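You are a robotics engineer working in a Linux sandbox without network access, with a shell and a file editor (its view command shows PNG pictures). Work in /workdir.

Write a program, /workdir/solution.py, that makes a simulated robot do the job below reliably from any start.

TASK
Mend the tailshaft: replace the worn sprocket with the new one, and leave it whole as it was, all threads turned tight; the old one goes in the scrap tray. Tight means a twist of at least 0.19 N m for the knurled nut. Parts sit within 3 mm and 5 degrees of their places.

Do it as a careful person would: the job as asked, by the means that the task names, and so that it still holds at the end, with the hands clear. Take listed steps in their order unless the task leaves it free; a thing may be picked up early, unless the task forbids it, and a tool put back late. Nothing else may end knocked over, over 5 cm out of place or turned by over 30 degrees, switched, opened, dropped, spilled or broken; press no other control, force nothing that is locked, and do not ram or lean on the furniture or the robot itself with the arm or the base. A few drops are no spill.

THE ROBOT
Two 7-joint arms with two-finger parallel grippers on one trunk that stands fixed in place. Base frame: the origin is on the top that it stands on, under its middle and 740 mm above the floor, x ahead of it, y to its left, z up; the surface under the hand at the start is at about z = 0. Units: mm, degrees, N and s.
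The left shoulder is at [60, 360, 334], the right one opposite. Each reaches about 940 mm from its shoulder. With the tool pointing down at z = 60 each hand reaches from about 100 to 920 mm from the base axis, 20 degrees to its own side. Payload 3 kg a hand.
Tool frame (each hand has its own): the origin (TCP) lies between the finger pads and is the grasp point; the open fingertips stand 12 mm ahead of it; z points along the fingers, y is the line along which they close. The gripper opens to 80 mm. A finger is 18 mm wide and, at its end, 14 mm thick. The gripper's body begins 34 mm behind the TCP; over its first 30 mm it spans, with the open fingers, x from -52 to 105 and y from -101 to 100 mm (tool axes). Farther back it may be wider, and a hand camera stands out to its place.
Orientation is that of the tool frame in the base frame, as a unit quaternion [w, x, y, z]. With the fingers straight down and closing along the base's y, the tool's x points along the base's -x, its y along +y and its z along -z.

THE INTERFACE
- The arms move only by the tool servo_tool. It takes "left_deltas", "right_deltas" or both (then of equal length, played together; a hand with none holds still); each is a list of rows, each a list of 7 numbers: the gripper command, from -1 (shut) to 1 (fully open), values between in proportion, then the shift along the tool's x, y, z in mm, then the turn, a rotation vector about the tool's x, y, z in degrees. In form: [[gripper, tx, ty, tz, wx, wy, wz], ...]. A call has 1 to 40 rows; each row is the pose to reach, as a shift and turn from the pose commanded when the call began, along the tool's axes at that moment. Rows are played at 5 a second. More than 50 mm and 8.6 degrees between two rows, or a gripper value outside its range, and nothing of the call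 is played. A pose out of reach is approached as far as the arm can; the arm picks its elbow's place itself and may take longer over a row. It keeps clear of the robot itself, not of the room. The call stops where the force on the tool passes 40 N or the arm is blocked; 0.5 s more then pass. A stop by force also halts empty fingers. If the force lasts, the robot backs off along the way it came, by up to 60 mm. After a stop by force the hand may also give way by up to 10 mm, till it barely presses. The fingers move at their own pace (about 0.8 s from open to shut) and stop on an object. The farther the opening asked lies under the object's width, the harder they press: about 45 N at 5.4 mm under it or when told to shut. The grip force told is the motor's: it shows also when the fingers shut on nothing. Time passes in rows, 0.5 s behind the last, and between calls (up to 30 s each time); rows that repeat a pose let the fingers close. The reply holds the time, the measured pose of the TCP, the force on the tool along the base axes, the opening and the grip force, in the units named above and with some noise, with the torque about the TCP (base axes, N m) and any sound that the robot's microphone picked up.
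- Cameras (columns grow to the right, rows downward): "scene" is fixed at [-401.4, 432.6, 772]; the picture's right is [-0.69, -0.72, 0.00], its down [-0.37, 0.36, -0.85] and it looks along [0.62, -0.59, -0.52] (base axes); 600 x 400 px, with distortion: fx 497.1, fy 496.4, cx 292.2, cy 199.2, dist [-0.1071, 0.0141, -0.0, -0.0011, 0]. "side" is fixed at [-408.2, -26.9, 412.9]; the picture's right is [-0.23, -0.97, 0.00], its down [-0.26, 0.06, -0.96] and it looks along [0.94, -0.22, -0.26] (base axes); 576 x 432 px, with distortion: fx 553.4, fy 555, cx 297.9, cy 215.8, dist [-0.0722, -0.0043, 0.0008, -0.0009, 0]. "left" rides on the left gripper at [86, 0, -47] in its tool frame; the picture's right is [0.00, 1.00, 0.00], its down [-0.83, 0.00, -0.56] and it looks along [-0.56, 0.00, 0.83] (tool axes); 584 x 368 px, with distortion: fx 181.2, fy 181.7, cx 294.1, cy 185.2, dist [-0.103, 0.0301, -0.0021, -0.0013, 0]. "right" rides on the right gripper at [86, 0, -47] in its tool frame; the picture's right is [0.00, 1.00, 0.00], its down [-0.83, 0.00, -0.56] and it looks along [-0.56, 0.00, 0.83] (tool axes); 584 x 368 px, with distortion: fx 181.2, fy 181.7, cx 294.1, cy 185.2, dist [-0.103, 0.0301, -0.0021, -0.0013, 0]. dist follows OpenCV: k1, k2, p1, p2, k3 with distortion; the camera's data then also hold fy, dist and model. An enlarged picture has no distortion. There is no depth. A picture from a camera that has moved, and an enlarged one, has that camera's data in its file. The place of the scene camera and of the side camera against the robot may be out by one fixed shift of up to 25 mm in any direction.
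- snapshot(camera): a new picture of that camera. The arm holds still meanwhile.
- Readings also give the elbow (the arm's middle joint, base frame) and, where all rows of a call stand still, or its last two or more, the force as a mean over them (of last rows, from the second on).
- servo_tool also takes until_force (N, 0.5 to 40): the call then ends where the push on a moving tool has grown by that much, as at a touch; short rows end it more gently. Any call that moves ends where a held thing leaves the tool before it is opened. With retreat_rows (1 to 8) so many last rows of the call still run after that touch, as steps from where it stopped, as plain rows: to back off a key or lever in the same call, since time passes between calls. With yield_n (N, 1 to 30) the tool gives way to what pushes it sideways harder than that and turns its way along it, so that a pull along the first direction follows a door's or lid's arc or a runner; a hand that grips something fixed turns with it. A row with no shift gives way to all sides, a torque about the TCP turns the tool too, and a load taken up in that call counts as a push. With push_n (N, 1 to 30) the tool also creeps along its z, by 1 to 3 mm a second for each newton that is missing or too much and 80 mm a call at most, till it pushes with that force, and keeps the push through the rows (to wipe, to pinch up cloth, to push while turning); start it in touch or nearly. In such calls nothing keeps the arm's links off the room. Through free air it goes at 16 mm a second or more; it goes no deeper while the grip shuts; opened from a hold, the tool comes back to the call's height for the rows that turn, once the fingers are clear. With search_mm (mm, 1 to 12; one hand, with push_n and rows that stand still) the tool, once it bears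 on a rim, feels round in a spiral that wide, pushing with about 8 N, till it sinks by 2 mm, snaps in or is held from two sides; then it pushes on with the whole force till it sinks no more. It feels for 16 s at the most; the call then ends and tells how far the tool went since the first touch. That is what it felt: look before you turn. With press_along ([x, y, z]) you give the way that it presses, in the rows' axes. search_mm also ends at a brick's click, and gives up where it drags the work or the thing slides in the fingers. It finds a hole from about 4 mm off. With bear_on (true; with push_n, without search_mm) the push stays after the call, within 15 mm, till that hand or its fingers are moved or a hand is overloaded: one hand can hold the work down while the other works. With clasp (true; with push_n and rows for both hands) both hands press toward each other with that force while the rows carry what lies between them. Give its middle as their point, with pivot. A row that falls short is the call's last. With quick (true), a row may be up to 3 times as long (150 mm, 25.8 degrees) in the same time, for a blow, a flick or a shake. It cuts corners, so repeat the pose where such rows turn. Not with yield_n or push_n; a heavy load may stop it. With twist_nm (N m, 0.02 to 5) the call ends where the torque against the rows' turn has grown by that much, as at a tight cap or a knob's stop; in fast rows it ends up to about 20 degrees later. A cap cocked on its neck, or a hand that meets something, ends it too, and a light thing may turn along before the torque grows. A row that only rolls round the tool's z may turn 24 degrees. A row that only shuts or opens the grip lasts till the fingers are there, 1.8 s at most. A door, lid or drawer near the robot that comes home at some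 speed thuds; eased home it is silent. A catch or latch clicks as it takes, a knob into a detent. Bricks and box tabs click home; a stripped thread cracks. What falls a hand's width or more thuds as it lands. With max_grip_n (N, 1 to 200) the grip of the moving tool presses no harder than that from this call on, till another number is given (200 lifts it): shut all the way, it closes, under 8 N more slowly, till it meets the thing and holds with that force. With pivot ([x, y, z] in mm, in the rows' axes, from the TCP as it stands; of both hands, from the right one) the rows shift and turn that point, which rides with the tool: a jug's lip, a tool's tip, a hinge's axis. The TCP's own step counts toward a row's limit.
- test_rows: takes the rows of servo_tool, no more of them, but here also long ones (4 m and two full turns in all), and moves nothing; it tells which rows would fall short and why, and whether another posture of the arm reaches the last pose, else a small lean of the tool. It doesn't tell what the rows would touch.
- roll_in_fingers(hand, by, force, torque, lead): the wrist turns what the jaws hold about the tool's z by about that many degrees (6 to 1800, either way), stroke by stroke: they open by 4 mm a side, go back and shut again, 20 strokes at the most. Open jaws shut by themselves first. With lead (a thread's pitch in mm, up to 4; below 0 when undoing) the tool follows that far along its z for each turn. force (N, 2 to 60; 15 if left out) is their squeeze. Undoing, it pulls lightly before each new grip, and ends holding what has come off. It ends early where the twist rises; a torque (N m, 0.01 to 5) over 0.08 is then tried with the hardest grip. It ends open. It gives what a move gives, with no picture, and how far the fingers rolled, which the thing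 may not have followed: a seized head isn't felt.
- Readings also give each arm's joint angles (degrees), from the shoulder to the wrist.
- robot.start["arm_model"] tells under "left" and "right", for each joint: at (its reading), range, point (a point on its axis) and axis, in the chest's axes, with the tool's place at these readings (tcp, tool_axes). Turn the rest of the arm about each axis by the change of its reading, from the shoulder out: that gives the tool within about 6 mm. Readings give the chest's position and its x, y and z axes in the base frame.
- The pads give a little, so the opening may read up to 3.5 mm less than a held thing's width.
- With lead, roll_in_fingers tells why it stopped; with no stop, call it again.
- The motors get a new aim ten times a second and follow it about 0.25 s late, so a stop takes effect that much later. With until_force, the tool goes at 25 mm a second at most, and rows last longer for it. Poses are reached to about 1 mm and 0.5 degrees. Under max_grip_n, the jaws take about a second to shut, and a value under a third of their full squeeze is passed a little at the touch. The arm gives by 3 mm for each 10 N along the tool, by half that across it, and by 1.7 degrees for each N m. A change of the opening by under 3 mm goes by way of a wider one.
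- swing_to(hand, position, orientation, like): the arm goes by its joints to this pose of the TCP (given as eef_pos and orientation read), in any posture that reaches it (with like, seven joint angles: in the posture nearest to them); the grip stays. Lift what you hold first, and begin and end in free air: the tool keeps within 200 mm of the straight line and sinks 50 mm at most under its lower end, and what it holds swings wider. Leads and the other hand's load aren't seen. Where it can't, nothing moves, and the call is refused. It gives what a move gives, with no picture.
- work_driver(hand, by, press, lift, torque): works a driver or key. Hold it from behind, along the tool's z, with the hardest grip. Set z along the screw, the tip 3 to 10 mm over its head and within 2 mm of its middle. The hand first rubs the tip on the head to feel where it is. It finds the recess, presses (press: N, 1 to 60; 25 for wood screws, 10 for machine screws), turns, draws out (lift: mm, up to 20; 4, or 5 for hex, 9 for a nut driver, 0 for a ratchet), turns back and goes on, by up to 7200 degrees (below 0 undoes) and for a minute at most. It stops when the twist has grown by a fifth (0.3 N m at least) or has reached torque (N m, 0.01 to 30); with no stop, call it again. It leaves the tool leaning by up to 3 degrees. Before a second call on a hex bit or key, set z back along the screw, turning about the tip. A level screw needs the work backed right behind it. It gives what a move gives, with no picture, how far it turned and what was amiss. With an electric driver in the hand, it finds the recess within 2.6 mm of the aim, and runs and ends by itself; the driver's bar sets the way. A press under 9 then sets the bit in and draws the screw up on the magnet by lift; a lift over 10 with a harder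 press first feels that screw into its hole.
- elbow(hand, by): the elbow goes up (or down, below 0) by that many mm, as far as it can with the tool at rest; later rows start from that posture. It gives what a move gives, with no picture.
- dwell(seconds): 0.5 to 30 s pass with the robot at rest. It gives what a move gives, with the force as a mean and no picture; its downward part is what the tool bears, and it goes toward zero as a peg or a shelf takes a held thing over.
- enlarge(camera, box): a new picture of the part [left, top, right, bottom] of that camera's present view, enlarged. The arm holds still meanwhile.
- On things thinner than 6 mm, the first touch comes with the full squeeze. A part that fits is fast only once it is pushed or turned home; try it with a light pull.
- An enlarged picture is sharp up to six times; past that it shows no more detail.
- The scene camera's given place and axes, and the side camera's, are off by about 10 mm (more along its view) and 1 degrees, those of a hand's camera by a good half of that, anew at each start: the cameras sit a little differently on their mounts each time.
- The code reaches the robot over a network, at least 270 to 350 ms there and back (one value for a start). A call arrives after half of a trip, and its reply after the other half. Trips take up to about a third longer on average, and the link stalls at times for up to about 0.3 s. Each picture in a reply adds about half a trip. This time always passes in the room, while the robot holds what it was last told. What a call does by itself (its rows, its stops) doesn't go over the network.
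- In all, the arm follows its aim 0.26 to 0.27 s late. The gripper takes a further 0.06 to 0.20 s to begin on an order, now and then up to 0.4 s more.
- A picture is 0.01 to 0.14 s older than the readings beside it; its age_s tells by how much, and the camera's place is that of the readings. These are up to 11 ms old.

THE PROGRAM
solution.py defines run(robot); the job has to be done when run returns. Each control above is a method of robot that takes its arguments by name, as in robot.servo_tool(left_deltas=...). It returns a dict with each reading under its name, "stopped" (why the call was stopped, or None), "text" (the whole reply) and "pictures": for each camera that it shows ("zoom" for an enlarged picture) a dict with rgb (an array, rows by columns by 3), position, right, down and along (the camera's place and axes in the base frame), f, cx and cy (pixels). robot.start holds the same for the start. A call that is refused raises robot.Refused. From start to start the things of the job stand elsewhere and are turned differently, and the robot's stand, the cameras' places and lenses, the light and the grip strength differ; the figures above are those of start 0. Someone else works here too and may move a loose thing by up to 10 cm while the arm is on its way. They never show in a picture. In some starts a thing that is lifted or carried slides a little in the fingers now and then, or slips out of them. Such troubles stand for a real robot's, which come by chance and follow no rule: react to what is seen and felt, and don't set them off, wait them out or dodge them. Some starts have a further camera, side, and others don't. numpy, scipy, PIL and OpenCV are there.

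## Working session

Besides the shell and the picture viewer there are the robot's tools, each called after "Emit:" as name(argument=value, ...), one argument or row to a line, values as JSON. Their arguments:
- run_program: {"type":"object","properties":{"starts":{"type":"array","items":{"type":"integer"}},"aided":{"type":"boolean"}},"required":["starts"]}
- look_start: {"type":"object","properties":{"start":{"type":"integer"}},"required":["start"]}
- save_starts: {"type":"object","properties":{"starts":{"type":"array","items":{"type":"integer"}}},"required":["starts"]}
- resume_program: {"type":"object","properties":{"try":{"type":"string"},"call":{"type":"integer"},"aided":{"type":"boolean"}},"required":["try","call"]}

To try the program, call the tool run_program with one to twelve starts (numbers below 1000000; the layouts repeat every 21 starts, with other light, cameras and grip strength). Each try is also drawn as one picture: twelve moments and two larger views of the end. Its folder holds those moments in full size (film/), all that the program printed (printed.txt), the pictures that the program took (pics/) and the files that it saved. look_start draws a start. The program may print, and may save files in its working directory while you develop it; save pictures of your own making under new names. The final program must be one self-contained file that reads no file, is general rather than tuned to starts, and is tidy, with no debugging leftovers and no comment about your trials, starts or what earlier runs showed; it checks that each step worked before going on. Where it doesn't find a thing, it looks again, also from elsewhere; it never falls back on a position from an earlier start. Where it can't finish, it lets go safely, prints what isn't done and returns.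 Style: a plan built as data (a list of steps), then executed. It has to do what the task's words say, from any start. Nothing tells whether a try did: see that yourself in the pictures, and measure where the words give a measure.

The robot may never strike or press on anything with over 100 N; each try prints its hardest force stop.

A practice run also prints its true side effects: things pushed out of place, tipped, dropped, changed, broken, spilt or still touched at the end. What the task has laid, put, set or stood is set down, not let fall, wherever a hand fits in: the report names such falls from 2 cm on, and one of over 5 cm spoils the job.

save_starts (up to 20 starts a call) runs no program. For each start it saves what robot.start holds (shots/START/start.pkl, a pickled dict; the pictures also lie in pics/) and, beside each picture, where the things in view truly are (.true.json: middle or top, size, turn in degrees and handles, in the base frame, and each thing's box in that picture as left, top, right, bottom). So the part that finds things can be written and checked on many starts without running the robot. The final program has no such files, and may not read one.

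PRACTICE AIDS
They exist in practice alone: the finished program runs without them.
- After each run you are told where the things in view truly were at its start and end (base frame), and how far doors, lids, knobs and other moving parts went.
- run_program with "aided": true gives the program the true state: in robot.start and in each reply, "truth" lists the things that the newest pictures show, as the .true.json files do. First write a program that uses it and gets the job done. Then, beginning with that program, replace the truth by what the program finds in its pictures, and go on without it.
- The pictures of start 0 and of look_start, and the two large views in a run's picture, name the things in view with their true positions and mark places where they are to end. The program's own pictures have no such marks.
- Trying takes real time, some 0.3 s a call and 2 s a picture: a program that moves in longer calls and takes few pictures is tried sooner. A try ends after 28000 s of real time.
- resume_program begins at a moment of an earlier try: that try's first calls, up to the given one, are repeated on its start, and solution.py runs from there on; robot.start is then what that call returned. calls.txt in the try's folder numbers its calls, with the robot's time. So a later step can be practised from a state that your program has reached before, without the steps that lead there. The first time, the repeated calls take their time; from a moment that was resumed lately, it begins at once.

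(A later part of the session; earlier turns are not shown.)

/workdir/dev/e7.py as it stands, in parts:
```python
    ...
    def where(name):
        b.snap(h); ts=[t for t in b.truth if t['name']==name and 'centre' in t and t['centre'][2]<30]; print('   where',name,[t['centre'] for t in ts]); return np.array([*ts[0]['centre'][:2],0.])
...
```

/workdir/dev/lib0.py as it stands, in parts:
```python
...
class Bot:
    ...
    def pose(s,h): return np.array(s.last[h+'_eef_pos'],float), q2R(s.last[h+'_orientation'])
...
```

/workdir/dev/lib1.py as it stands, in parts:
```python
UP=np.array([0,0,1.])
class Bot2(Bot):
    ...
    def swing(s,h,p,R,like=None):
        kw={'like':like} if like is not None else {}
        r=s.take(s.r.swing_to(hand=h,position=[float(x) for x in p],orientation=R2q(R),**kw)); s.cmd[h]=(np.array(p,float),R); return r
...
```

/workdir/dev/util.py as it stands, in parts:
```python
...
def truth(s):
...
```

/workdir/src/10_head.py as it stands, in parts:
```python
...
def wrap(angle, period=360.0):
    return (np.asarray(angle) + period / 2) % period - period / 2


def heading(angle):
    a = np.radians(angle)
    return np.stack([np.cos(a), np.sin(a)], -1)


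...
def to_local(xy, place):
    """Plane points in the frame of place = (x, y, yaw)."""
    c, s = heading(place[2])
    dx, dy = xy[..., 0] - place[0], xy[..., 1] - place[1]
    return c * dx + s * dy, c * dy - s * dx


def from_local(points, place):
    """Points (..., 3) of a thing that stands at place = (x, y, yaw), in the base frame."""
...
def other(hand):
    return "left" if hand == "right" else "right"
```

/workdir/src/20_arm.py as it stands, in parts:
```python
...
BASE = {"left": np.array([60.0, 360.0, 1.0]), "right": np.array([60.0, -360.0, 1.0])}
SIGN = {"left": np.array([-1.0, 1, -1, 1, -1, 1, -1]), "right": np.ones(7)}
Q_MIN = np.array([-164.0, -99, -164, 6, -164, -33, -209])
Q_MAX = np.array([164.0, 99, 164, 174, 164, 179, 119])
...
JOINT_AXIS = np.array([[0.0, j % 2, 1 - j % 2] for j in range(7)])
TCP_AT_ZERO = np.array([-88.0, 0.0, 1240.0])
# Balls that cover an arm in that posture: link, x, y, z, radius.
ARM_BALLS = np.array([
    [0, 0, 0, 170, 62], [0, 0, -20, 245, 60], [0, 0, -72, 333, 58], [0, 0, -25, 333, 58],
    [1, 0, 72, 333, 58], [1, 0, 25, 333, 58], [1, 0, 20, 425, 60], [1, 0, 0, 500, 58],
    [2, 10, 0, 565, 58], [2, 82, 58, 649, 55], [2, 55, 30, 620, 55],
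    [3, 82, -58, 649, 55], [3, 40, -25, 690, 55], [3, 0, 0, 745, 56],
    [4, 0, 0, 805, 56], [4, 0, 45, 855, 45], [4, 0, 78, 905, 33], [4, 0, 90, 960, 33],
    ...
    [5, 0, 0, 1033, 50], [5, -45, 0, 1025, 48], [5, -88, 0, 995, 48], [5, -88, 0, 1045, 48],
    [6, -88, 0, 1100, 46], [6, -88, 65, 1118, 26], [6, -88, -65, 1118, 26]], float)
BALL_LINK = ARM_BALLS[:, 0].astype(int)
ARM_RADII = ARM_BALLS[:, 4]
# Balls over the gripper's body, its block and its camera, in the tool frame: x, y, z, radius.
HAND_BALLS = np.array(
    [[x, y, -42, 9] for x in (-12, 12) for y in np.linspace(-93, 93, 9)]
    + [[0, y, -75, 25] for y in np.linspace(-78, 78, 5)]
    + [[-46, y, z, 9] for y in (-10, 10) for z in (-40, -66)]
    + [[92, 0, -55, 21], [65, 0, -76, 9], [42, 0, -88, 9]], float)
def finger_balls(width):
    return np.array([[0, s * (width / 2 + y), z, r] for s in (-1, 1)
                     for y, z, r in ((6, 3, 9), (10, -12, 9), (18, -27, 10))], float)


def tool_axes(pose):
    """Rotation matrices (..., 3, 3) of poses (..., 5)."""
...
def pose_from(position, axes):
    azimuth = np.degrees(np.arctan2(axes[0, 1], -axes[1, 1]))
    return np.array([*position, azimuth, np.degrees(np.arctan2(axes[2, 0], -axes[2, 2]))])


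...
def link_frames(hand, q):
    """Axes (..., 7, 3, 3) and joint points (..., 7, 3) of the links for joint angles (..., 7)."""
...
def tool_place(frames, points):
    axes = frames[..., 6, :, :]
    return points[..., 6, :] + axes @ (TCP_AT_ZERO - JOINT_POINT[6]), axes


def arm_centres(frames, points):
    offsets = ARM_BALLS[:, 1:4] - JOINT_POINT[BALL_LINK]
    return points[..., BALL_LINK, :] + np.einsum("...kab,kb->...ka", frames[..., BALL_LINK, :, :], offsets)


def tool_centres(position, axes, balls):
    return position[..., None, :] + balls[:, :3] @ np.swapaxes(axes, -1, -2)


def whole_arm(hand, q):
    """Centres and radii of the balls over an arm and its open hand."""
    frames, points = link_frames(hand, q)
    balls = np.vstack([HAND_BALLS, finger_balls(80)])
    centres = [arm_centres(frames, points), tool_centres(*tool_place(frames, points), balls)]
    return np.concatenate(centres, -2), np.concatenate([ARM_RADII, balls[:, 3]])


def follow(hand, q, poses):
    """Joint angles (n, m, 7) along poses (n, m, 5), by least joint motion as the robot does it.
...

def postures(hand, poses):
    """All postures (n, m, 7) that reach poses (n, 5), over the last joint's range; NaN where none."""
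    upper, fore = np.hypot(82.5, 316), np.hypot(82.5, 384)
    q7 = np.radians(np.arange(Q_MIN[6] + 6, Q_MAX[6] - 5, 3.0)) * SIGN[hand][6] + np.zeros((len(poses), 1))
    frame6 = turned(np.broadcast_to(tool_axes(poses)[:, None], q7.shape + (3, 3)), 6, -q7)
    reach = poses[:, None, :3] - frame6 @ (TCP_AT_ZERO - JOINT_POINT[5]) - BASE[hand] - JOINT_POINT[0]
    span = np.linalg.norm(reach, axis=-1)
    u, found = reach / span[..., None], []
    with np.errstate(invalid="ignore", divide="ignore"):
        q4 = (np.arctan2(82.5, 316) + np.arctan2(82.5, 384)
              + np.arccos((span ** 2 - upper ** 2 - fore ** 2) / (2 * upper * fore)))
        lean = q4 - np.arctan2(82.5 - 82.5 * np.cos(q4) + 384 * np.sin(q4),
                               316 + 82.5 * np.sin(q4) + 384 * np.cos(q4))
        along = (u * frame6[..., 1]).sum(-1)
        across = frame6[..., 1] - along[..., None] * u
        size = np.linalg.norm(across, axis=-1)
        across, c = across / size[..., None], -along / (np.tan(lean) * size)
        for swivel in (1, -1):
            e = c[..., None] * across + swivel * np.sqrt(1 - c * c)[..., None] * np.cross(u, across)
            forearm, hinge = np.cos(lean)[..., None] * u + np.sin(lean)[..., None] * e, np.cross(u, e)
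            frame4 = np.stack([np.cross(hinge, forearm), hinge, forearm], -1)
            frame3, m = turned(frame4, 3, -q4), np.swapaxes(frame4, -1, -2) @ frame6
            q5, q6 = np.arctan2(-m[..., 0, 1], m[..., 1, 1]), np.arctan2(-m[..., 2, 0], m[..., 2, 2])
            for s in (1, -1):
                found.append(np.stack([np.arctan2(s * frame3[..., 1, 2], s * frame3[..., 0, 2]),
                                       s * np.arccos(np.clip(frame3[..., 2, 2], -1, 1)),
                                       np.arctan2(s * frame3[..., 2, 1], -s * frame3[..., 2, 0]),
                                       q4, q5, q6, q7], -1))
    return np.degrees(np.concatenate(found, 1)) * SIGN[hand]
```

```bash
cd /workdir
python3 - <<'EOF'
s=open('src/20_arm.py').read()
s=s.replace('''# Balls that cover an arm in that posture: link, x, y, z, radius.
''','''# Balls that cover an arm in that posture: link, x, y, z, radius. The last five are the hand, roughly.
''')
s=s.replace('''[6, -88, 0, 1100, 46], [6, -88, 65, 1118, 26], [6, -88, -65, 1118, 26]], float)''','''[6, -88, 0, 1100, 46], [6, -88, 65, 1118, 26], [6, -88, -65, 1118, 26],
    [6, -88, 0, 1180, 42], [6, -88, 66, 1180, 40], [6, -88, -66, 1180, 40], [6, -88, 0, 1230, 35],
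    [6, 4, 0, 1185, 22]], float)''')
s=s.replace('''ARM_RADII = ARM_BALLS[:, 4]
''','''ARM_RADII = ARM_BALLS[:, 4]
INNER, OUTER, FREE_LINKS = slice(0, 9), slice(18, None), slice(8, -5)
''')
a=s.index('def whole_arm'); b=s.index('def postures')
s=s[:a]+'''def follow(hand, q, positions, goals):
    """Joint angles (n, m, 7) along tool places (n, m), by least joint motion as the robot does it.

    NaN from where a path cannot be followed.
    """
    path, lost = [], np.zeros(len(q), bool)
    for k in range(positions.shape[1]):
        for _ in range(3):
            frames, points = link_frames(hand, q)
            position, axes = tool_place(frames, points)
            twist = 0.5 * np.cross(axes, goals[:, k], axis=1).sum(2)
            error = np.concatenate([(positions[:, k] - position) / 1000, twist], 1)
            spin = np.einsum("njab,jb->nja", frames, JOINT_AXIS) * SIGN[hand][:, None]
            columns = np.concatenate([np.cross(spin, position[:, None] - points) / 1000, spin], 2)
            gram = np.swapaxes(columns, 1, 2) @ columns + 2e-5 * np.eye(6)
            step = np.degrees(columns @ np.linalg.solve(gram, error[..., None]))[..., 0]
            q = q + step * np.minimum(1, 15 / (np.abs(step).max(1, keepdims=True) + 1e-9))
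        lost |= np.abs(step).max(1) > 1
        path.append(np.where(lost[:, None], np.nan, q))
    return np.stack(path, 1)


def joint_room(q):
    """Degrees left to the nearest joint limit; NaN counts as none."""
    return np.nan_to_num(np.minimum(q - Q_MIN, Q_MAX - q).min(-1), nan=-99.0)


'''+s[b:]
open('src/20_arm.py','w').write(s)
EOF
cat > src/15_parts.py <<'EOF'


# ---------------------------------------------------------------- the parts

# seat: height of the part's underside on the shaft. square: it has a square bore.
Part = namedtuple("Part", "radius height seat square")
NUT, WORN, NEW, TRAY, SHAFT = "knurled nut", "worn sprocket", "new sprocket", "scrap tray", "tailshaft"
PARTS = {
    NUT: Part(18.0, 15.5, 114.3, False),
    "thrust collar": Part(13.0, 8.0, 106.0, False),
    "shaft bearing": Part(17.5, 12.0, 94.0, False),
    "spacer sleeve": Part(14.0, 16.0, 78.0, False),
    "guide disc": Part(28.0, 12.0, 66.0, True),
    WORN: Part(35.0, 28.0, 38.0, True),
    NEW: Part(35.0, 28.0, 38.0, True),
}
BENCH = "bench"
SHAFT_TOP, THREAD_START, PITCH = 130.0, 124.7, 1.75
HUB_RADIUS, TEETH_TOP, TOOTH_ANGLE = 20.5, 20.0, 30.0
TRAY_HALF, TRAY_RIM, TRAY_FLOOR = (75.0, 60.0), 30.0, 4.0

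# tips: how far the fingers' lowest corner stays over the part's underside.
# period: the jaws meet the part alike after a turn of so many degrees.
Grasp = namedtuple("Grasp", "tilt tips width period fits_shaft")


def grasps_of(name):
    """The ways to hold a part, the best first."""
    part = PARTS[name]
    width = 2 * part.radius
    if name in (WORN, NEW):
        return ([Grasp(45, 6.5, width, TOOTH_ANGLE, True)]
                + [Grasp(tilt, TEETH_TOP + 1.2, 2 * HUB_RADIUS, 15, False) for tilt in (0, 20, 40, 55)])
    if part.square:
        return [Grasp(tilt, 1.6, width, 15, tilt == 45) for tilt in (45, 0, 20)]
    tips = max(1.5, SHAFT_TOP - 43.5 - part.seat)
    return [Grasp(0, tips, width, 15, True)] + [Grasp(tilt, 1.5, width, 15, False) for tilt in (20, 40)]


def grip_offset(grasp):
    """The middle of the part's underside from the TCP: toward the azimuth, to its left, up."""
    c, s = heading(grasp.tilt)
    return np.array([max(0.0, 12.5 * s - 9 * c), 0.0, -(grasp.tips + 12 * c + 9 * s)])


def holding_poses(place, azimuths, tilt, offset):
    """The tool poses (n, 5) that have a part so held at place = (x, y, z, yaw)."""
    azimuths = np.atleast_1d(azimuths).astype(float)
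    turns = np.stack([0 * azimuths, 0 * azimuths, azimuths], -1)
    position = place[:3] - from_local(offset[None], turns)[:, 0]
    return np.column_stack([position, azimuths, np.full_like(azimuths, tilt)])


def part_balls(name, tilt, offset):
    """Balls over a held part, in the tool frame."""
    part = PARTS[name]
    size = min(part.height / 2 + 2, part.radius)
    ring = (part.radius - size + 2) * heading(np.arange(0, 360, 45))
    centres = np.column_stack([ring, np.full(8, part.height / 2)]) + offset
    return np.column_stack([centres @ tool_axes([0, 0, 0, 0, tilt]), np.full(8, size)])
EOF
cat > src/30_room.py <<'EOF'


# ---------------------------------------------------------------- the room

CELL = 5.0
GRID = np.stack(np.meshgrid(np.arange(-700, 1100, CELL), np.arange(-1100, 1100, CELL), indexing="ij"), -1)
TALL = 280.0  # taken as the height of whatever hides a large piece of the bench
# Upright solids: x, y, yaw, half length, half width, rounding, top.
TRUNK = np.array([[0, 0, 0, 0, 0, 52, 38], [0, 0, 0, 0, 0, 42, 100], [-19, 0, 0, 84, 16, 12, 110],
                  [18, 360, 0, 64, 45, 50, 40], [18, -360, 0, 64, 45, 50, 40],
                  [22, 360, 0, 38, 14, 68, 145], [22, -360, 0, 38, 14, 68, 145]], float)
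POLE_FOOT, POLE_AXIS, POLE_RADIUS = np.array([27.0, 0, 0]), np.array([-0.196, 0, 0.9806]), 24.0


def on_grid(field, points):
    cells = (points[..., :2] - GRID[0, 0]) / CELL
    flat = ndimage.map_coordinates(field, cells.reshape(-1, 2).T, order=1, mode="nearest")
    return flat.reshape(points.shape[:-1])


def distance_from(mask):
    """Signed distance (mm) of each cell from the cells of a mask."""
    outer, inner = (cv2.distanceTransform(m.astype(np.uint8), cv2.DIST_L2, 5) for m in (~mask, mask))
    return CELL * np.clip(np.where(mask, 0.5 - inner, outer - 0.5), -400, 400)


def beyond(first, second):
    """Signed distance from a corner, given the signed distances from its two sides."""
    return np.hypot(np.maximum(first, 0), np.maximum(second, 0)) + np.minimum(np.maximum(first, second), 0)


def beside_solids(points, solids):
    """Level distances (..., m) of points from upright solids."""
    c, s = heading(solids[:, 2]).T
    dx, dy = points[..., 0:1] - solids[:, 0], points[..., 1:2] - solids[:, 1]
    along, across = np.abs(c * dx + s * dy) - solids[:, 3], np.abs(c * dy - s * dx) - solids[:, 4]
    return beyond(along, across) - solids[:, 5]


def from_solids(points, solids):
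    return beyond(beside_solids(points, solids), points[..., 2:3] - solids[:, 6]).min(-1)


def from_pole(points):
    offset = points - POLE_FOOT
    return np.linalg.norm(offset - (offset @ POLE_AXIS)[..., None] * POLE_AXIS, axis=-1) - POLE_RADIUS


def between_balls(centres, radii, others, other_radii):
    """The least gap (...) between two sets of balls."""
    square = ((centres ** 2).sum(-1)[..., None] + (others ** 2).sum(-1)[..., None, :]
              - 2 * centres @ np.swapaxes(others, -1, -2))
    return (np.sqrt(np.maximum(square, 0)) - radii[:, None] - other_radii).min((-1, -2))


class Room:
    """What is known of the surroundings. Gaps are in mm beyond the margins that must be kept."""

    def __init__(self, joints):
        self.places = {}  # name -> (x, y, z of the underside, yaw)
        self.seen_low = np.zeros(GRID.shape[:2], bool)
        ring = heading(np.arange(0, 360, 30))
        self.indoors = [BASE[hand][:2] + 250 * ring for hand in HANDS]
        for hand in HANDS:
            centres = arm_centres(*link_frames(hand, joints[hand]))
            self.indoors.append((centres[:, None, :2] + ARM_RADII[:, None, None] * ring).reshape(-1, 2))
        self.under_robot = beside_solids(GRID, TRUNK).min(-1)
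        self.add_view(self.seen_low)

    def add_view(self, low):
        """Take in the cells that a picture shows to hold nothing tall."""
        self.seen_low = self.seen_low | low
        hidden = ~self.seen_low & (self.under_robot > 30)
        core = distance_from(hidden) < -55
        self.from_tall = distance_from(hidden & (distance_from(core) < 85))
        points = np.vstack(self.indoors + [GRID[distance_from(self.seen_low) < -10]])
        hull = cv2.convexHull(np.round((points - GRID[0, 0]) / CELL).astype(np.int32)[:, ::-1])
        inside = cv2.fillConvexPoly(np.zeros(GRID.shape[:2], np.uint8), hull, 1)
        self.from_walls = distance_from(inside == 0)

    def solids_of(self, name):
        x, y, z, yaw = self.places[name]
        if name == SHAFT:
            return [[x, y, 0, 0, 0, 9, SHAFT_TOP], [x, y, 0, 0, 0, 30, 38],
                    [x, y, yaw, 50, 38, 0, 12], [x, y, yaw, 76, 14, 0, 14]]
        if name == TRAY:
            a, b = TRAY_HALF
            sides = from_local([[a - 4, 0, 0], [4 - a, 0, 0], [0, b - 4, 0], [0, 4 - b, 0]], (x, y, yaw))
            return [[*side[:2], yaw, *half, 4, TRAY_RIM]
                    for side, half in zip(sides, [(0, b - 4)] * 2 + [(a - 4, 0)] * 2)]
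        return [[x, y, 0, 0, 0, PARTS[name].radius, z + PARTS[name].height]]

    def solids(self, skip=()):
        return np.vstack([TRUNK] + [self.solids_of(name) for name in self.places if name not in skip])

    def on_shaft(self, name):
        return (name in self.places and SHAFT in self.places
                and np.hypot(*(self.places[name] - self.places[SHAFT])[:2]) < 8)

    def stack(self):
        """The shaft and the parts on it."""
        return [name for name in self.places if self.on_shaft(name)]

    def ball_gap(self, centres, radii, solids):
        tall = beyond(on_grid(self.from_tall, centres), centres[..., 2] - TALL) - 8
        nearest = np.minimum.reduce([tall, on_grid(self.from_walls, centres), from_pole(centres) - 4,
                                     from_solids(centres, solids) - 3])
        return (nearest - radii).min(-1)

    def tool_gap(self, position, axes, balls, skip=()):
        return self.ball_gap(tool_centres(position, axes, balls), balls[:, 3], self.solids(skip))

    def arm_gap(self, hand, frames, points, other_joints):
        """The gap round an arm's links: to the room, to the other arm and to itself."""
        centres = arm_centres(frames, points)
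        links, radii = centres[..., FREE_LINKS, :], ARM_RADII[FREE_LINKS] + 12
        solids = self.solids()
        others = arm_centres(*link_frames(other(hand), other_joints))
        return np.minimum.reduce([
            self.ball_gap(links, radii, solids[solids[:, 6] > 45]),
            (links[..., 2] - radii).min(-1) - 35,
            (from_pole(centres) - ARM_RADII).min(-1) - 25,
            between_balls(centres, ARM_RADII, others, ARM_RADII) - 30,
            between_balls(centres[..., OUTER, :], ARM_RADII[OUTER],
                          centres[..., INNER, :], ARM_RADII[INNER]) - 25])

    def whole_gap(self, hand, q, balls, other_joints):
        frames, points = link_frames(hand, q)
        position, axes = tool_place(frames, points)
        over_bench = (tool_centres(position, axes, balls)[..., 2] - balls[:, 3]).min(-1) - 12
        return np.minimum.reduce([self.arm_gap(hand, frames, points, other_joints), over_bench,
                                  self.tool_gap(position, axes, balls)])

    def free_spots(self, name):
        """Places on the bare bench for a part, the handiest first."""
        radius, spots = PARTS[name].radius, GRID[::4, ::4].reshape(-1, 2)
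        from_shaft = np.hypot(*(spots - self.places[SHAFT][:2]).T)
        spots, from_shaft = spots[from_shaft < 600], from_shaft[from_shaft < 600]
        solids = self.solids([name])
        if TRAY in self.places:
            solids = np.vstack([solids, [*self.places[TRAY][[0, 1, 3]], *TRAY_HALF, 0, TRAY_RIM]])
        beside = beside_solids(spots, solids) - radius
        high = np.minimum(beside[:, solids[:, 6] > 45].min(1), on_grid(self.from_tall, spots) - radius)
        bare = np.minimum(beside.min(1), on_grid(distance_from(~self.seen_low), spots) - radius + 15)
        cost = from_shaft + 2 * np.maximum(0, 130 - high) + 3 * np.maximum(0, 50 - bare)
        if name != NEW and NEW in self.places and not self.on_shaft(NEW):
            cost += np.maximum(0, 150 - np.hypot(*(spots - self.places[NEW][:2]).T))
        chosen = []
        for spot in spots[np.argsort(cost)][(bare > 25)[np.argsort(cost)]]:
            if all(np.hypot(*(spot - earlier)) > 45 for earlier in chosen):
                chosen.append(spot)
                yield np.array([*spot, 0.0, 0.0])
EOF
cat > src/40_plan.py <<'EOF'


# ---------------------------------------------------------------- choosing postures and ways

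# A working pose, and the posture from which the hand comes straight down to it by rise.
Stance = namedtuple("Stance", "cost hand pose rise joints")


def raised(pose, by):
    return np.asarray(pose, float) + np.multiply.outer(by, [0, 0, 1, 0, 0])


def tool_balls(width):
    return np.vstack([HAND_BALLS, finger_balls(width)])


def awkwardness(q, gap):
    """A cost for postures that are near a limit or near an obstacle; infinite where they won't do."""
    room = joint_room(q)
    cost = np.maximum(0, 22 - room) + 0.8 * np.maximum(0, 30 - gap)
    return np.where((room > 3) & (gap > 0), cost, np.inf)


class Planner:
    def __init__(self, room, arms):
        self.room, self.arms = room, arms
        self.rest = {}  # the posture in which each arm is out of the other's way
        self.refused = []  # stances that the robot could not take
        self.random = np.random.default_rng(0)

    def other_joints(self, hand):
        return self.rest.get(other(hand), self.arms.joints(other(hand)))

    def posture_cost(self, hand, q):
        cost, sound = np.full(q.shape[:-1], np.inf), joint_room(q) > 3
        if sound.any():
            gap = self.room.arm_gap(hand, *link_frames(hand, q[sound]), self.other_joints(hand))
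            cost[sound] = awkwardness(q[sound], gap)
        return cost

    def refusal_cost(self, hand, poses):
        cost = np.zeros(len(poses))
        for stance in self.refused:
            here = np.linalg.norm(poses[:, :3] - stance.pose[:3], axis=1) < 30
            turn = np.abs(wrap(poses[:, 3] - stance.pose[3])) + np.abs(poses[:, 4] - stance.pose[4])
            cost += here * (stance.hand == hand) * np.where(turn < 8, 1e6, np.maximum(0, 45 - turn))
        return np.where(cost < 1e6, cost, np.inf)

    def stances(self, hand, poses, rise, balls, skip=()):
        """A stance for each of the poses that has one, the best first."""
        line = raised(poses[:, None], np.linspace(0, rise, 2 + int(rise // 30)))
        gap = self.room.tool_gap(line[..., :3], tool_axes(line), balls, skip).min(1)
        crowding = np.where(gap > 0, 0.8 * np.maximum(0, 20 - gap), np.inf) + self.refusal_cost(hand, poses)
        line, crowding = line[np.isfinite(crowding)], crowding[np.isfinite(crowding)]
        if not len(line):
            return []
        q = postures(hand, line[:, 0])
        effort = (0.06 * np.abs(q - self.arms.joints(hand)).max(-1)
                  + 0.05 * np.abs(q[..., 2]) + 0.03 * np.abs(q[..., 4]))
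        first = np.nan_to_num(self.posture_cost(hand, q) + effort, nan=np.inf, posinf=np.inf)
        order = np.argsort(first, axis=1)[:, [0, 4, 12]]
        i, k = np.nonzero(np.isfinite(np.take_along_axis(first, order, 1)))
        if not len(i):
            return []
        j = order[i, k]
        path = follow(hand, q[i, j], line[i, :, :3], tool_axes(line[i]))
        cost = self.posture_cost(hand, path).max(1) + effort[i, j] + crowding[i]
        best = {}
        for n in np.argsort(cost)[:np.isfinite(cost).sum()]:
            best.setdefault(i[n], Stance(cost[n], hand, line[i[n], 0], rise, path[n, -1]))
        return list(best.values())

    def roll(self, hand, position, rise):
        """The widest sweep of the upright hand about a point: a stance at its middle, and half its angle."""
        poses = np.array([[*position, azimuth, 0] for azimuth in range(0, 360, 15)], float)
        balls, stack, turns = tool_balls(50), self.room.stack(), np.arange(0, 121, 6.0)
        found = self.stances(hand, poses, rise, balls, stack)
        if not found:
            return None, 0
        poses, q = np.array([s.pose for s in found]), np.array([s.joints for s in found])
        line = raised(poses[:, None], np.linspace(rise, 0, 3))
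        q, worst = follow(hand, q, line[..., :3], tool_axes(line))[:, -1], 0
        for way in (1, -1):
            arc = poses[:, None] + np.multiply.outer(way * turns, [0, 0, 0, 1, 0])
            path = follow(hand, np.nan_to_num(q), arc[..., :3], tool_axes(arc))
            gap = self.room.tool_gap(arc[..., :3], tool_axes(arc), balls, stack)
            cost = np.where(gap > 2, self.posture_cost(hand, path), np.inf)
            worst = np.maximum(worst, np.maximum.accumulate(cost, 1))
        total = worst + 2500 / (turns + 0.1) + 0.3 * np.array([s.cost for s in found])[:, None]
        i, k = np.unravel_index(np.argmin(total), total.shape)
        return (found[i]._replace(cost=total[i, k]), turns[k]) if np.isfinite(total[i, k]) else (None, 0)

    def choose_rest(self, hand, work):
        """A posture that keeps this arm far from the work points."""
        low, high = [-160, -25, -20, 25, -20, 20, -120], [160, 25, 20, 150, 20, 120, 60]
        q = self.random.uniform(low, high, (1500, 7))
        gap = self.room.whole_gap(hand, q, tool_balls(80), self.arms.joints(other(hand)))
        centres = arm_centres(*link_frames(hand, q))[:, 7:]
        apart = between_balls(centres, ARM_RADII[7:], work, np.zeros(len(work)))
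        effort = 0.25 * np.abs(q - self.arms.joints(hand)).max(-1)
        self.rest[hand] = q[np.argmax(np.minimum(apart, 330) + 4 * np.minimum(gap, 30) - effort)]

    def swings_clear(self, hand, starts, ends, balls, count):
        """Which straight joint paths (n, 7) keep their distance, and the robot's rules for a swing."""
        share = np.linspace(0, 1, count)
        q = starts[:, None] + share[:, None] * (ends - starts)[:, None]
        gap = self.room.whole_gap(hand, q, balls, self.arms.joints(other(hand)))
        growth = 0.15 * np.abs(ends - starts).max(1, keepdims=True)
        needed = np.minimum(12, np.minimum(gap[:, :1] + growth * share, gap[:, -1:] + growth * (1 - share)))
        tool = tool_place(*link_frames(hand, q))[0]
        chord = tool[:, :1] + share[:, None] * (tool[:, -1:] - tool[:, :1])
        return ((gap >= needed - 3).all(1) & (np.linalg.norm(tool - chord, axis=-1).max(1) < 170)
                & (tool[..., 2].min(1) > tool[:, [0, -1], 2].min(1) - 35))

    def routes(self, hand, goal, balls):
        """Lists of postures that lead to the goal by straight joint paths, the quickest first."""
        start = self.arms.joints(hand)

        def sound(route):
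            legs = zip([start] + route, route)
            return all(self.swings_clear(hand, a[None], b[None], balls, 4 + int(np.abs(a - b).max() / 1.5))[0]
                       for a, b in legs)

        if sound([goal]):
            yield [goal]
        ends = np.array([start, goal])
        position, axes = tool_place(*link_frames(hand, ends))
        heights = np.multiply.outer(np.arange(40, 401, 40), UP)
        lifted = follow(hand, ends, position[:, None] + heights, np.repeat(axes[:, None], len(heights), 1))
        anchors = np.vstack([ends, lifted.reshape(-1, 7)])
        anchors = anchors[joint_room(anchors) > 0]
        for spread, count in ((12, 120), (35, 400)):
            pairs = anchors[self.random.integers(len(anchors), size=(2, count))]
            share = self.random.uniform(size=(count, 1))
            mixed = share * pairs[0] + (1 - share) * pairs[1] + self.random.normal(0, spread, (count, 7))
            vias = np.vstack([anchors[2:], np.clip(mixed, Q_MIN + 8, Q_MAX - 8)])
            vias = vias[self.room.whole_gap(hand, vias, balls, self.arms.joints(other(hand))) > 8]
            if not len(vias):
                continue
            out, home = (vias[self.swings_clear(hand, 0 * vias + end, vias, balls, 8)] for end in ends)
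            length = (np.linalg.norm(out - start, axis=1)[:, None] + np.linalg.norm(home - goal, axis=1))
            between = np.linalg.norm(out[:, None] - home, axis=2)
            order = np.argsort(length + between + 60 * (between > 0), axis=None)
            for some in np.split(order[:640], [40, 240]):
                i, j = np.unravel_index(some, length.shape) if len(some) else ([], [])
                if not len(i):
                    break
                clear = self.swings_clear(hand, out[i], home[j], balls, 8)
                for a, b in list(zip(i[clear], j[clear]))[:12]:
                    route = [out[a], home[b], goal] if between[a, b] > 0 else [out[a], goal]
                    if sound(route):
                        yield route
EOF
cat > build.sh <<'EOF'
#!/bin/sh
cd /workdir && cat src/*.py > built.py && python3 -c "import ast;ast.parse(open('/workdir/built.py').read())" && wc -l built.py
EOF
chmod +x build.sh; ./build.sh
cat > dev/t1.py <<'EOF'
import sys,time
exec(open('/workdir/dev/util.py').read()); start_of=start
exec(open('/workdir/built.py').read())
class FakeArms:
    def __init__(s,st): s.q={h:np.array(st[h+'_joint angles'],float) for h in HANDS}
    def joints(s,h): return s.q[h]
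def true_low(T):
    S,yaw=T['knurled nut']; x,y=to_local(GRID,(*S,yaw)); low=(x>-650)&(x<630)&(y>-280)&(y<570)
    L=T.get('leaflet')
    if L is None: L=(from_local([[-120,350,0]],(*S,yaw))[0,:2],yaw)
    x,y=to_local(GRID,(*L[0],L[1])); low&=~((abs(x)<215)&(abs(y)<102)); return low
def setup(s):
    T=truth(s); arms=FakeArms(start_of(s)); room=Room(arms.q); pl=Planner(room,arms); room.add_view(true_low(T))
    S,yaw=T['knurled nut']; room.places[SHAFT]=np.array([*S,0,yaw])
    for n,p in PARTS.items(): room.places[n]=np.array([*S,p.seat,yaw])
    room.places[NEW]=np.array([*T['new sprocket'][0],0,T['new sprocket'][1]]); room.places[TRAY]=np.array([*T['scrap tray'][0],0,T['scrap tray'][1]])
    for h in HANDS:
        work=np.array([[*S,200],[*S,450],[*((S+BASE[other(h)][:2])/2),550],[*room.places[TRAY][:2],300],[*room.places[NEW][:2],300]])
        pl.choose_rest(h,work); 
    return T,arms,room,pl
if __name__=='__main__':
  for s in range(21):
    t=time.time(); T,arms,room,pl=setup(s); S=room.places[SHAFT]; out=f'{s:2d} S{S[:2]}'
    def st(h,name,place,g,skip,rise):
        ps=holding_poses(place,place[3]+np.arange(0,360,g.period),g.tilt,grip_offset(g))
        f=pl.stances(h,ps,rise,tool_balls(min(80,g.width+18)),skip); return f'{len(f)}/{f[0].cost:.0f}' if f else '-'
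    print(out,'rest',[pl.rest[h].round() for h in HANDS])
    for h in HANDS:
        r,half=pl.roll(h,[*S[:2],128],45)
        print('   ',h,'roll',half,r and round(r.cost),'sleeve',st(h,'spacer sleeve',room.places['spacer sleeve'],grasps_of('spacer sleeve')[0],room.stack(),70),
          'worn',st(h,WORN,room.places[WORN],grasps_of(WORN)[0],room.stack(),110),
          'new',[st(h,NEW,room.places[NEW],g,[NEW],50) for g in grasps_of(NEW)],
          'tray',[st(h,WORN,room.places[TRAY]+[0,0,4,0],g,[WORN],50) for g in grasps_of(WORN)])
    print('   ',round(time.time()-t,1),'s')
EOF
python3 dev/t1.py
```

```text
566 built.py
 0 S[ 223. -202.] rest [array([ 27., -23.,   8.,  96.,  13.,  73.,  26.]), array([ 41., -25.,  -4.,  89.,   6.,  28., -78.])]
    left roll 120.0 22 sleeve 24/2 worn 9/6 new ['-', '13/12', '10/14', '3/25', '2/39'] tray ['-', '23/6', '15/6', '5/31', '-']
    right roll 0 None sleeve - worn 5/11 new ['1/9', '15/18', '10/13', '3/8', '3/12'] tray ['-', '9/26', '24/13', '10/20', '-']
    1.2 s
 1 S[215.   0.] rest [array([ 16.,  -9.,  -2.,  97., -18.,  45.,  48.]), array([ 42., -23., -17., 106.,  10.,  82., -19.])]
    left roll 120.0 28 sleeve 24/9 worn 11/5 new ['3/19', '3/52', '2/42', '6/22', '3/23'] tray ['-', '24/3', '22/4', '7/26', '-']
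    right roll 120.0 28 sleeve 24/10 worn 11/6 new ['3/22', '5/19', '3/21', '8/11', '3/18'] tray ['-', '24/26', '9/30', '5/27', '-']
    1.0 s
 2 S[ 152. -131.] rest [array([ 27., -23.,   8.,  96.,  13.,  73.,  26.]), array([ 80., -25., -12.,  66.,  16.,  48., -16.])]
    left roll 0 None sleeve - worn 1/17 new ['-', '4/4', '3/29', '1/48', '-'] tray ['-', '23/20', '8/15', '5/39', '-']
    right roll 0 None sleeve - worn - new ['-', '-', '2/48', '-', '1/47'] tray ['-', '24/23', '9/39', '3/33', '-']
    0.7 s
 3 S[ 223. -202.] rest [array([54., -6.,  0., 75.,  9., 45., 10.]), array([ 41., -25.,  -4.,  89.,   6.,  28., -78.])]
    left roll 54.0 86 sleeve - worn 4/13 new ['2/41', '9/25', '4/27', '3/21', '3/20'] tray ['-', '-', '5/10', '1/30', '-']
    right roll 0 None sleeve - worn 2/38 new ['3/32', '9/24', '4/23', '4/9', '3/11'] tray ['-', '9/29', '24/10', '9/19', '-']
    0.9 s
 4 S[ 223. -202.] rest [array([54., -6.,  0., 75.,  9., 45., 10.]), array([ 41., -25.,  -4.,  89.,   6.,  28., -78.])]
    left roll 54.0 73 sleeve 21/22 worn 4/13 new ['-', '10/21', '10/20', '-', '-'] tray ['-', '-', '2/29', '-', '-']
    right roll 0 None sleeve - worn 1/30 new ['-', '11/36', '12/25', '-', '-'] tray ['-', '22/22', '20/18', '8/21', '-']
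    1.0 s
 5 S[ 215. -100.] rest [array([ 13.,  -1.,  -9., 102.,   9.,  87.,  43.]), array([  0., -25.,   2.,  93.,  -6.,  41.,  -3.])]
    left roll 120.0 22 sleeve 24/3 worn 8/5 new ['4/11', '22/20', '24/4', '11/9', '5/18'] tray ['-', '23/3', '18/9', '3/38', '-']
    right roll 24.0 151 sleeve - worn 5/6 new ['5/7', '24/5', '24/5', '12/5', '5/11'] tray ['-', '21/23', '8/33', '4/38', '-']
    1.2 s
 6 S[ 223. -202.] rest [array([ 27., -23.,   8.,  96.,  13.,  73.,  26.]), array([ 41., -25.,  -4.,  89.,   6.,  28., -78.])]
    left roll 78.0 55 sleeve 23/15 worn 5/13 new ['-', '-', '-', '2/26', '-'] tray ['-', '-', '2/31', '2/24', '-']
    right roll 0 None sleeve - worn 2/20 new ['-', '5/29', '2/40', '1/51', '-'] tray ['-', '24/12', '21/13', '9/19', '-']
    0.8 s
 7 S[215. 100.] rest [array([ 51., -25., -18.,  90., -12.,  42., -41.]), array([ 43., -22.,   7.,  74., -14.,  87.,  20.])]
    left roll 120.0 44 sleeve 21/27 worn 7/6 new ['-', '-', '1/46', '-', '-'] tray ['-', '24/4', '24/5', '10/19', '-']
    right roll 120.0 22 sleeve 24/3 worn 10/5 new ['-', '6/16', '4/23', '-', '-'] tray ['-', '24/25', '23/16', '9/19', '-']
    0.9 s
 8 S[215.   0.] rest [array([ 16.,  -9.,  -2.,  97., -18.,  45.,  48.]), array([ 23., -22.,  -7., 100., -18.,  65.,  14.])]
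    left roll 120.0 28 sleeve 23/9 worn 10/5 new ['-', '-', '-', '-', '-'] tray ['-', '24/3', '24/9', '7/25', '-']
    right roll 120.0 28 sleeve 24/10 worn 9/7 new ['-', '-', '-', '-', '-'] tray ['-', '2/55', '10/23', '4/30', '-']
    0.9 s
 9 S[131.  11.] rest [array([ 51., -25., -18.,  90., -12.,  42., -41.]), array([ 80., -25., -12.,  66.,  16.,  48., -16.])]
    left roll 54.0 79 sleeve 10/19 worn 4/7 new ['1/35', '24/6', '14/20', '3/26', '2/34'] tray ['-', '24/13', '24/3', '9/20', '-']
    right roll 54.0 82 sleeve 9/18 worn 4/6 new ['-', '5/36', '5/46', '-', '2/35'] tray ['-', '24/3', '24/3', '9/18', '-']
    1.1 s
10 S[ 223. -202.] rest [array([ 50., -19.,  -8.,  50., -18.,  70.,  19.]), array([ 41., -25.,  -4.,  89.,   6.,  28., -78.])]
    left roll 78.0 55 sleeve 23/13 worn 5/13 new ['1/66', '-', '5/29', '1/59', '-'] tray ['-', '-', '2/27', '-', '-']
    right roll 0 None sleeve - worn 2/19 new ['1/23', '7/23', '8/15', '2/13', '1/23'] tray ['-', '24/10', '15/14', '7/20', '-']
    1.0 s
11 S[223. 202.] rest [array([ 51., -25., -18.,  90., -12.,  42., -41.]), array([38., -1., -6., 98., 17., 33., 32.])]
    left roll 0 None sleeve - worn 6/12 new ['6/5', '24/22', '17/19', '13/6', '11/9'] tray ['-', '4/52', '3/35', '-', '-']
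    right roll 120.0 22 sleeve 24/5 worn 9/9 new ['3/13', '23/9', '14/7', '7/8', '3/19'] tray ['-', '19/34', '10/16', '-', '-']
    1.1 s
12 S[165. -50.] rest [array([ 52., -23.,  -2.,  58., -18.,  40.,  -6.]), array([ 41., -25.,  -4.,  89.,   6.,  28., -78.])]
    left roll 114.0 28 sleeve 24/5 worn 6/6 new ['5/6', '24/21', '13/25', '14/10', '8/9'] tray ['-', '24/4', '24/8', '7/23', '-']
    right roll 120.0 48 sleeve 23/22 worn 5/7 new ['8/7', '24/6', '24/5', '18/5', '10/11'] tray ['-', '24/36', '22/21', '5/25', '-']
    1.4 s
13 S[131.  11.] rest [array([ 21., -21.,  -7.,  93.,  -2.,  68.,  59.]), array([129., -24.,   4.,  58.,   7.,  48.,  -8.])]
    left roll 54.0 79 sleeve 10/19 worn 4/7 new ['2/30', '11/18', '6/14', '7/23', '2/19'] tray ['-', '24/12', '24/3', '9/20', '-']
    right roll 54.0 82 sleeve 9/18 worn 4/6 new ['3/21', '9/32', '-', '6/17', '2/14'] tray ['-', '24/3', '24/4', '9/17', '-']
    1.0 s
14 S[223. 202.] rest [array([  0., -20., -14., 109., -10.,  81., -25.]), array([38., -1., -6., 98., 17., 33., 32.])]
    left roll 0 None sleeve - worn 6/12 new ['2/25', '-', '1/58', '-', '6/17'] tray ['-', '-', '3/36', '-', '-']
    right roll 120.0 35 sleeve 24/5 worn 8/9 new ['1/22', '-', '-', '2/18', '1/19'] tray ['-', '-', '8/16', '-', '-']
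    0.8 s
15 S[ 223. -202.] rest [array([54., -6.,  0., 75.,  9., 45., 10.]), array([ 41., -25.,  -4.,  89.,   6.,  28., -78.])]
    left roll 120.0 33 sleeve 22/26 worn 4/14 new ['-', '-', '-', '-', '-'] tray ['-', '22/21', '6/8', '3/41', '-']
    right roll 0 None sleeve - worn 1/19 new ['-', '-', '-', '-', '-'] tray ['-', '21/21', '24/6', '8/18', '-']
    0.7 s
16 S[ 223. -202.] rest [array([ 27., -23.,   8.,  96.,  13.,  73.,  26.]), array([ 41., -25.,  -4.,  89.,   6.,  28., -78.])]
    left roll 120.0 22 sleeve 24/2 worn 7/6 new ['-', '21/6', '15/8', '-', '-'] tray ['-', '24/4', '16/8', '5/25', '-']
    right roll 0 None sleeve - worn 4/11 new ['-', '18/24', '5/27', '-', '-'] tray ['-', '23/18', '24/4', '10/19', '-']
    1.0 s
17 S[223. 202.] rest [array([ 51., -25., -18.,  90., -12.,  42., -41.]), array([38., -1., -6., 98., 17., 33., 32.])]
    left roll 0 None sleeve - worn 6/12 new ['5/6', '23/23', '21/17', '10/3', '8/9'] tray ['-', '-', '2/43', '-', '-']
    right roll 120.0 22 sleeve 24/5 worn 9/9 new ['2/17', '23/6', '22/7', '4/8', '1/25'] tray ['-', '-', '5/35', '-', '-']
    0.9 s
18 S[215. 100.] rest [array([ 51., -25., -18.,  90., -12.,  42., -41.]), array([ 42., -23., -17., 106.,  10.,  82., -19.])]
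    left roll 120.0 44 sleeve 21/27 worn 7/6 new ['-', '-', '-', '-', '-'] tray ['-', '24/5', '24/5', '8/19', '-']
    right roll 120.0 22 sleeve 24/3 worn 10/5 new ['-', '-', '-', '-', '-'] tray ['-', '24/21', '11/23', '6/24', '-']
    0.8 s
19 S[215. -50.] rest [array([ 15.,  -5.,  -1., 113.,  -3.,  60.,  19.]), array([ 23., -22.,  -7., 100., -18.,  65.,  14.])]
    left roll 120.0 22 sleeve 24/3 worn 9/4 new ['3/19', '5/25', '16/20', '9/18', '6/18'] tray ['-', '23/3', '17/6', '6/19', '-']
    right roll 120.0 40 sleeve 24/18 worn 8/6 new ['3/8', '13/5', '16/4', '8/5', '6/11'] tray ['-', '22/23', '17/15', '6/24', '-']
    1.0 s
20 S[ 223. -202.] rest [array([ 47.,   6., -17.,  56.,   3.,  59.,  59.]), array([ 41., -25.,  -4.,  89.,   6.,  28., -78.])]
    left roll 120.0 22 sleeve 24/2 worn 7/5 new ['-', '20/19', '21/4', '-', '-'] tray ['-', '-', '5/18', '1/45', '-']
    right roll 0 None sleeve - worn 3/18 new ['-', '22/22', '21/15', '1/41', '-'] tray ['-', '22/9', '13/13', '6/21', '-']
    1.0 s
```

```bash
cd /workdir; cat > src/50_motion.py <<'EOF'


# ---------------------------------------------------------------- talking to the robot

class Arms:
    """Sends moves, and keeps the newest readings and the pose that each hand was last told."""

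    def __init__(self, robot):
        self.robot, self.reply = robot, robot.start
        self.aim = {hand: self.place(hand) for hand in HANDS}
        self.opening = {hand: 80.0 for hand in HANDS}

    def call(self, method, **arguments):
        reply = getattr(self.robot, method)(**arguments)
        if "left_eef_pos" in reply:
            self.reply = reply
        return reply

    def joints(self, hand):
        return np.array(self.reply[f"{hand}_joint angles"], float)

    def width(self, hand):
        return self.reply[f"{hand}_gripper_width"]

    def place(self, hand):
        w, x, y, z = self.reply[f"{hand}_orientation"]
        return np.array(self.reply[f"{hand}_eef_pos"], float), Rotation.from_quat([x, y, z, w]).as_matrix()

    def pose(self, hand):
        return pose_from(*self.place(hand))

    def aimed(self, hand):
        return pose_from(*self.aim[hand])

    def rows(self, hand, poses, openings=None):
        position, axes = self.aim[hand]
        grips = np.clip(np.full(len(poses), self.opening[hand] if openings is None else openings) / 40 - 1, -1, 1)
        turns = Rotation.from_matrix(axes.T @ tool_axes(poses)).as_rotvec(degrees=True)
        return np.column_stack([grips, (poses[:, :3] - position) @ axes, turns]).round(4).tolist()

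    def line_to(self, hand, pose, step):
        start = self.aimed(hand)
        change = pose - start
        change[3] = wrap(change[3])
        count = int(np.ceil(max(np.linalg.norm(change[:3]) / step, np.abs(change[3:]).sum() / 8, 1)))
        return start + np.multiply.outer(np.linspace(0, 1, min(count, 38) + 1)[1:], change)

    def play(self, hand, poses, openings=None, **options):
        """Go through the poses; gives the reason if the hand did not get to the last one."""
        reply = self.call("servo_tool", **{f"{hand}_deltas": self.rows(hand, poses, openings)}, **options)
        stop = reply["stopped"] or ("out of reach" if "out of reach" in reply["text"] else None)
        self.aim[hand] = poses[-1, :3], tool_axes(poses[-1])
        if stop and "on the row's line" in stop and np.ptp(poses[:, [0, 1, 3]], axis=0).max() < 0.5:
            self.aim[hand] = np.append(poses[-1, :2], self.pose(hand)[2]), self.aim[hand][1]
        elif stop or "push_n" in options or "yield_n" in options:
            self.aim[hand] = self.place(hand)
        return stop

    def glide(self, hand, pose, step=25.0, settle=0, **options):
        poses = self.line_to(hand, pose, step)
        return self.play(hand, np.vstack([poses] + [poses[-1]] * settle), **options)

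    def can_glide(self, hand, pose):
        rows = self.rows(hand, self.line_to(hand, pose, 40.0))
        return "fall short" not in self.call("test_rows", **{f"{hand}_deltas": rows})["text"]

    def set_jaws(self, hand, opening, **options):
        self.opening[hand] = float(min(opening, 80.0))
        self.play(hand, self.aimed(hand)[None], **options)

    def swing(self, hand, joints, pose=None):
        """Go by the joints to a posture; pose is where exactly its tool is meant to be."""
        position, axes = tool_place(*link_frames(hand, joints)) if pose is None else (pose[:3], tool_axes(pose))
        x, y, z, w = Rotation.from_matrix(axes).as_quat().tolist()
        try:
            self.call("swing_to", hand=hand, position=position.tolist(), orientation=[w, x, y, z],
                      like=joints.tolist())
        except self.robot.Refused:
            return False
        arrived = not self.reply["stopped"] and np.linalg.norm(self.place(hand)[0] - position) < 5
        self.aim[hand] = (position, axes) if arrived else self.place(hand)
        return arrived and np.abs(self.joints(hand) - joints).max() < 15
EOF
./build.sh
cat > dev/e9.py <<'EOF'


import pickle, time
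def proj_(p, X):
    d=np.asarray(X,float)-p['position']
    x,y,z=d@p['right'],d@p['down'],d@p['along']
    x,y=x/z,y/z
    if p.get('dist') is not None:
        k1,k2,p1,p2,k3=p['dist']; r2=x*x+y*y; k=1+k1*r2+k2*r2*r2+k3*r2**3
        x,y=x*k+2*p1*x*y+p2*(r2+2*x*x), y*k+p1*(r2+2*y*y)+2*p2*x*y
    return p['cx']+p['f']*x, p['cy']+p.get('fy',p['f'])*y
def run(robot):
    np.set_printoptions(precision=1,suppress=True,linewidth=160)
    arms=Arms(robot); room=Room({h:arms.joints(h) for h in HANDS}); pl=Planner(room,arms); log=[]
    def pic(h,box=None,tag=''):
        r=arms.call('snapshot',camera=h) if box is None else arms.call('enlarge',camera=h,box=box)
        p=r['pictures'][h if box is None else 'zoom']
        log.append(dict(hand=h,tag=tag,pic=p,truth=r.get('truth'),joints={k:arms.joints(k) for k in HANDS},tool=arms.place(h))); return p,r
    for h in HANDS:
        side=1 if h=='left' else -1
        poses=np.array([[x,side*y,440,az,34] for x in (240,290) for y in (180,240) for az in (160,180,200)],float)
        st=pl.stances(h,poses,0,tool_balls(80))[0]
        print(h,'survey',st.pose,st.joints,st.cost,'from',arms.joints(h))
        for route in pl.routes(h,st.joints,tool_balls(80)):
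            t=arms.reply['t']; ok=all(arms.swing(h,q,st.pose if q is route[-1] else None) for q in route)
            print('   route',len(route),ok,'dt',round(arms.reply['t']-t,1),arms.pose(h),arms.joints(h)); break
    for h in HANDS:
        p,r=pic(h,tag='survey')
        if h=='left':
            for name in ('knurled nut','new sprocket'):
                for t in r['truth']:
                    if t['name']==name:
                        u,v=proj_(p,t['centre']); u=np.clip(u,49,535); v=np.clip(v,31,337)
                        pic(h,[int(u-49),int(v-31),int(u+49),int(v+31)],name)
    pickle.dump(log,open('log.pkl','wb'))
EOF
cat built.py dev/e9.py > solution.py
```

```text
648 built.py
```

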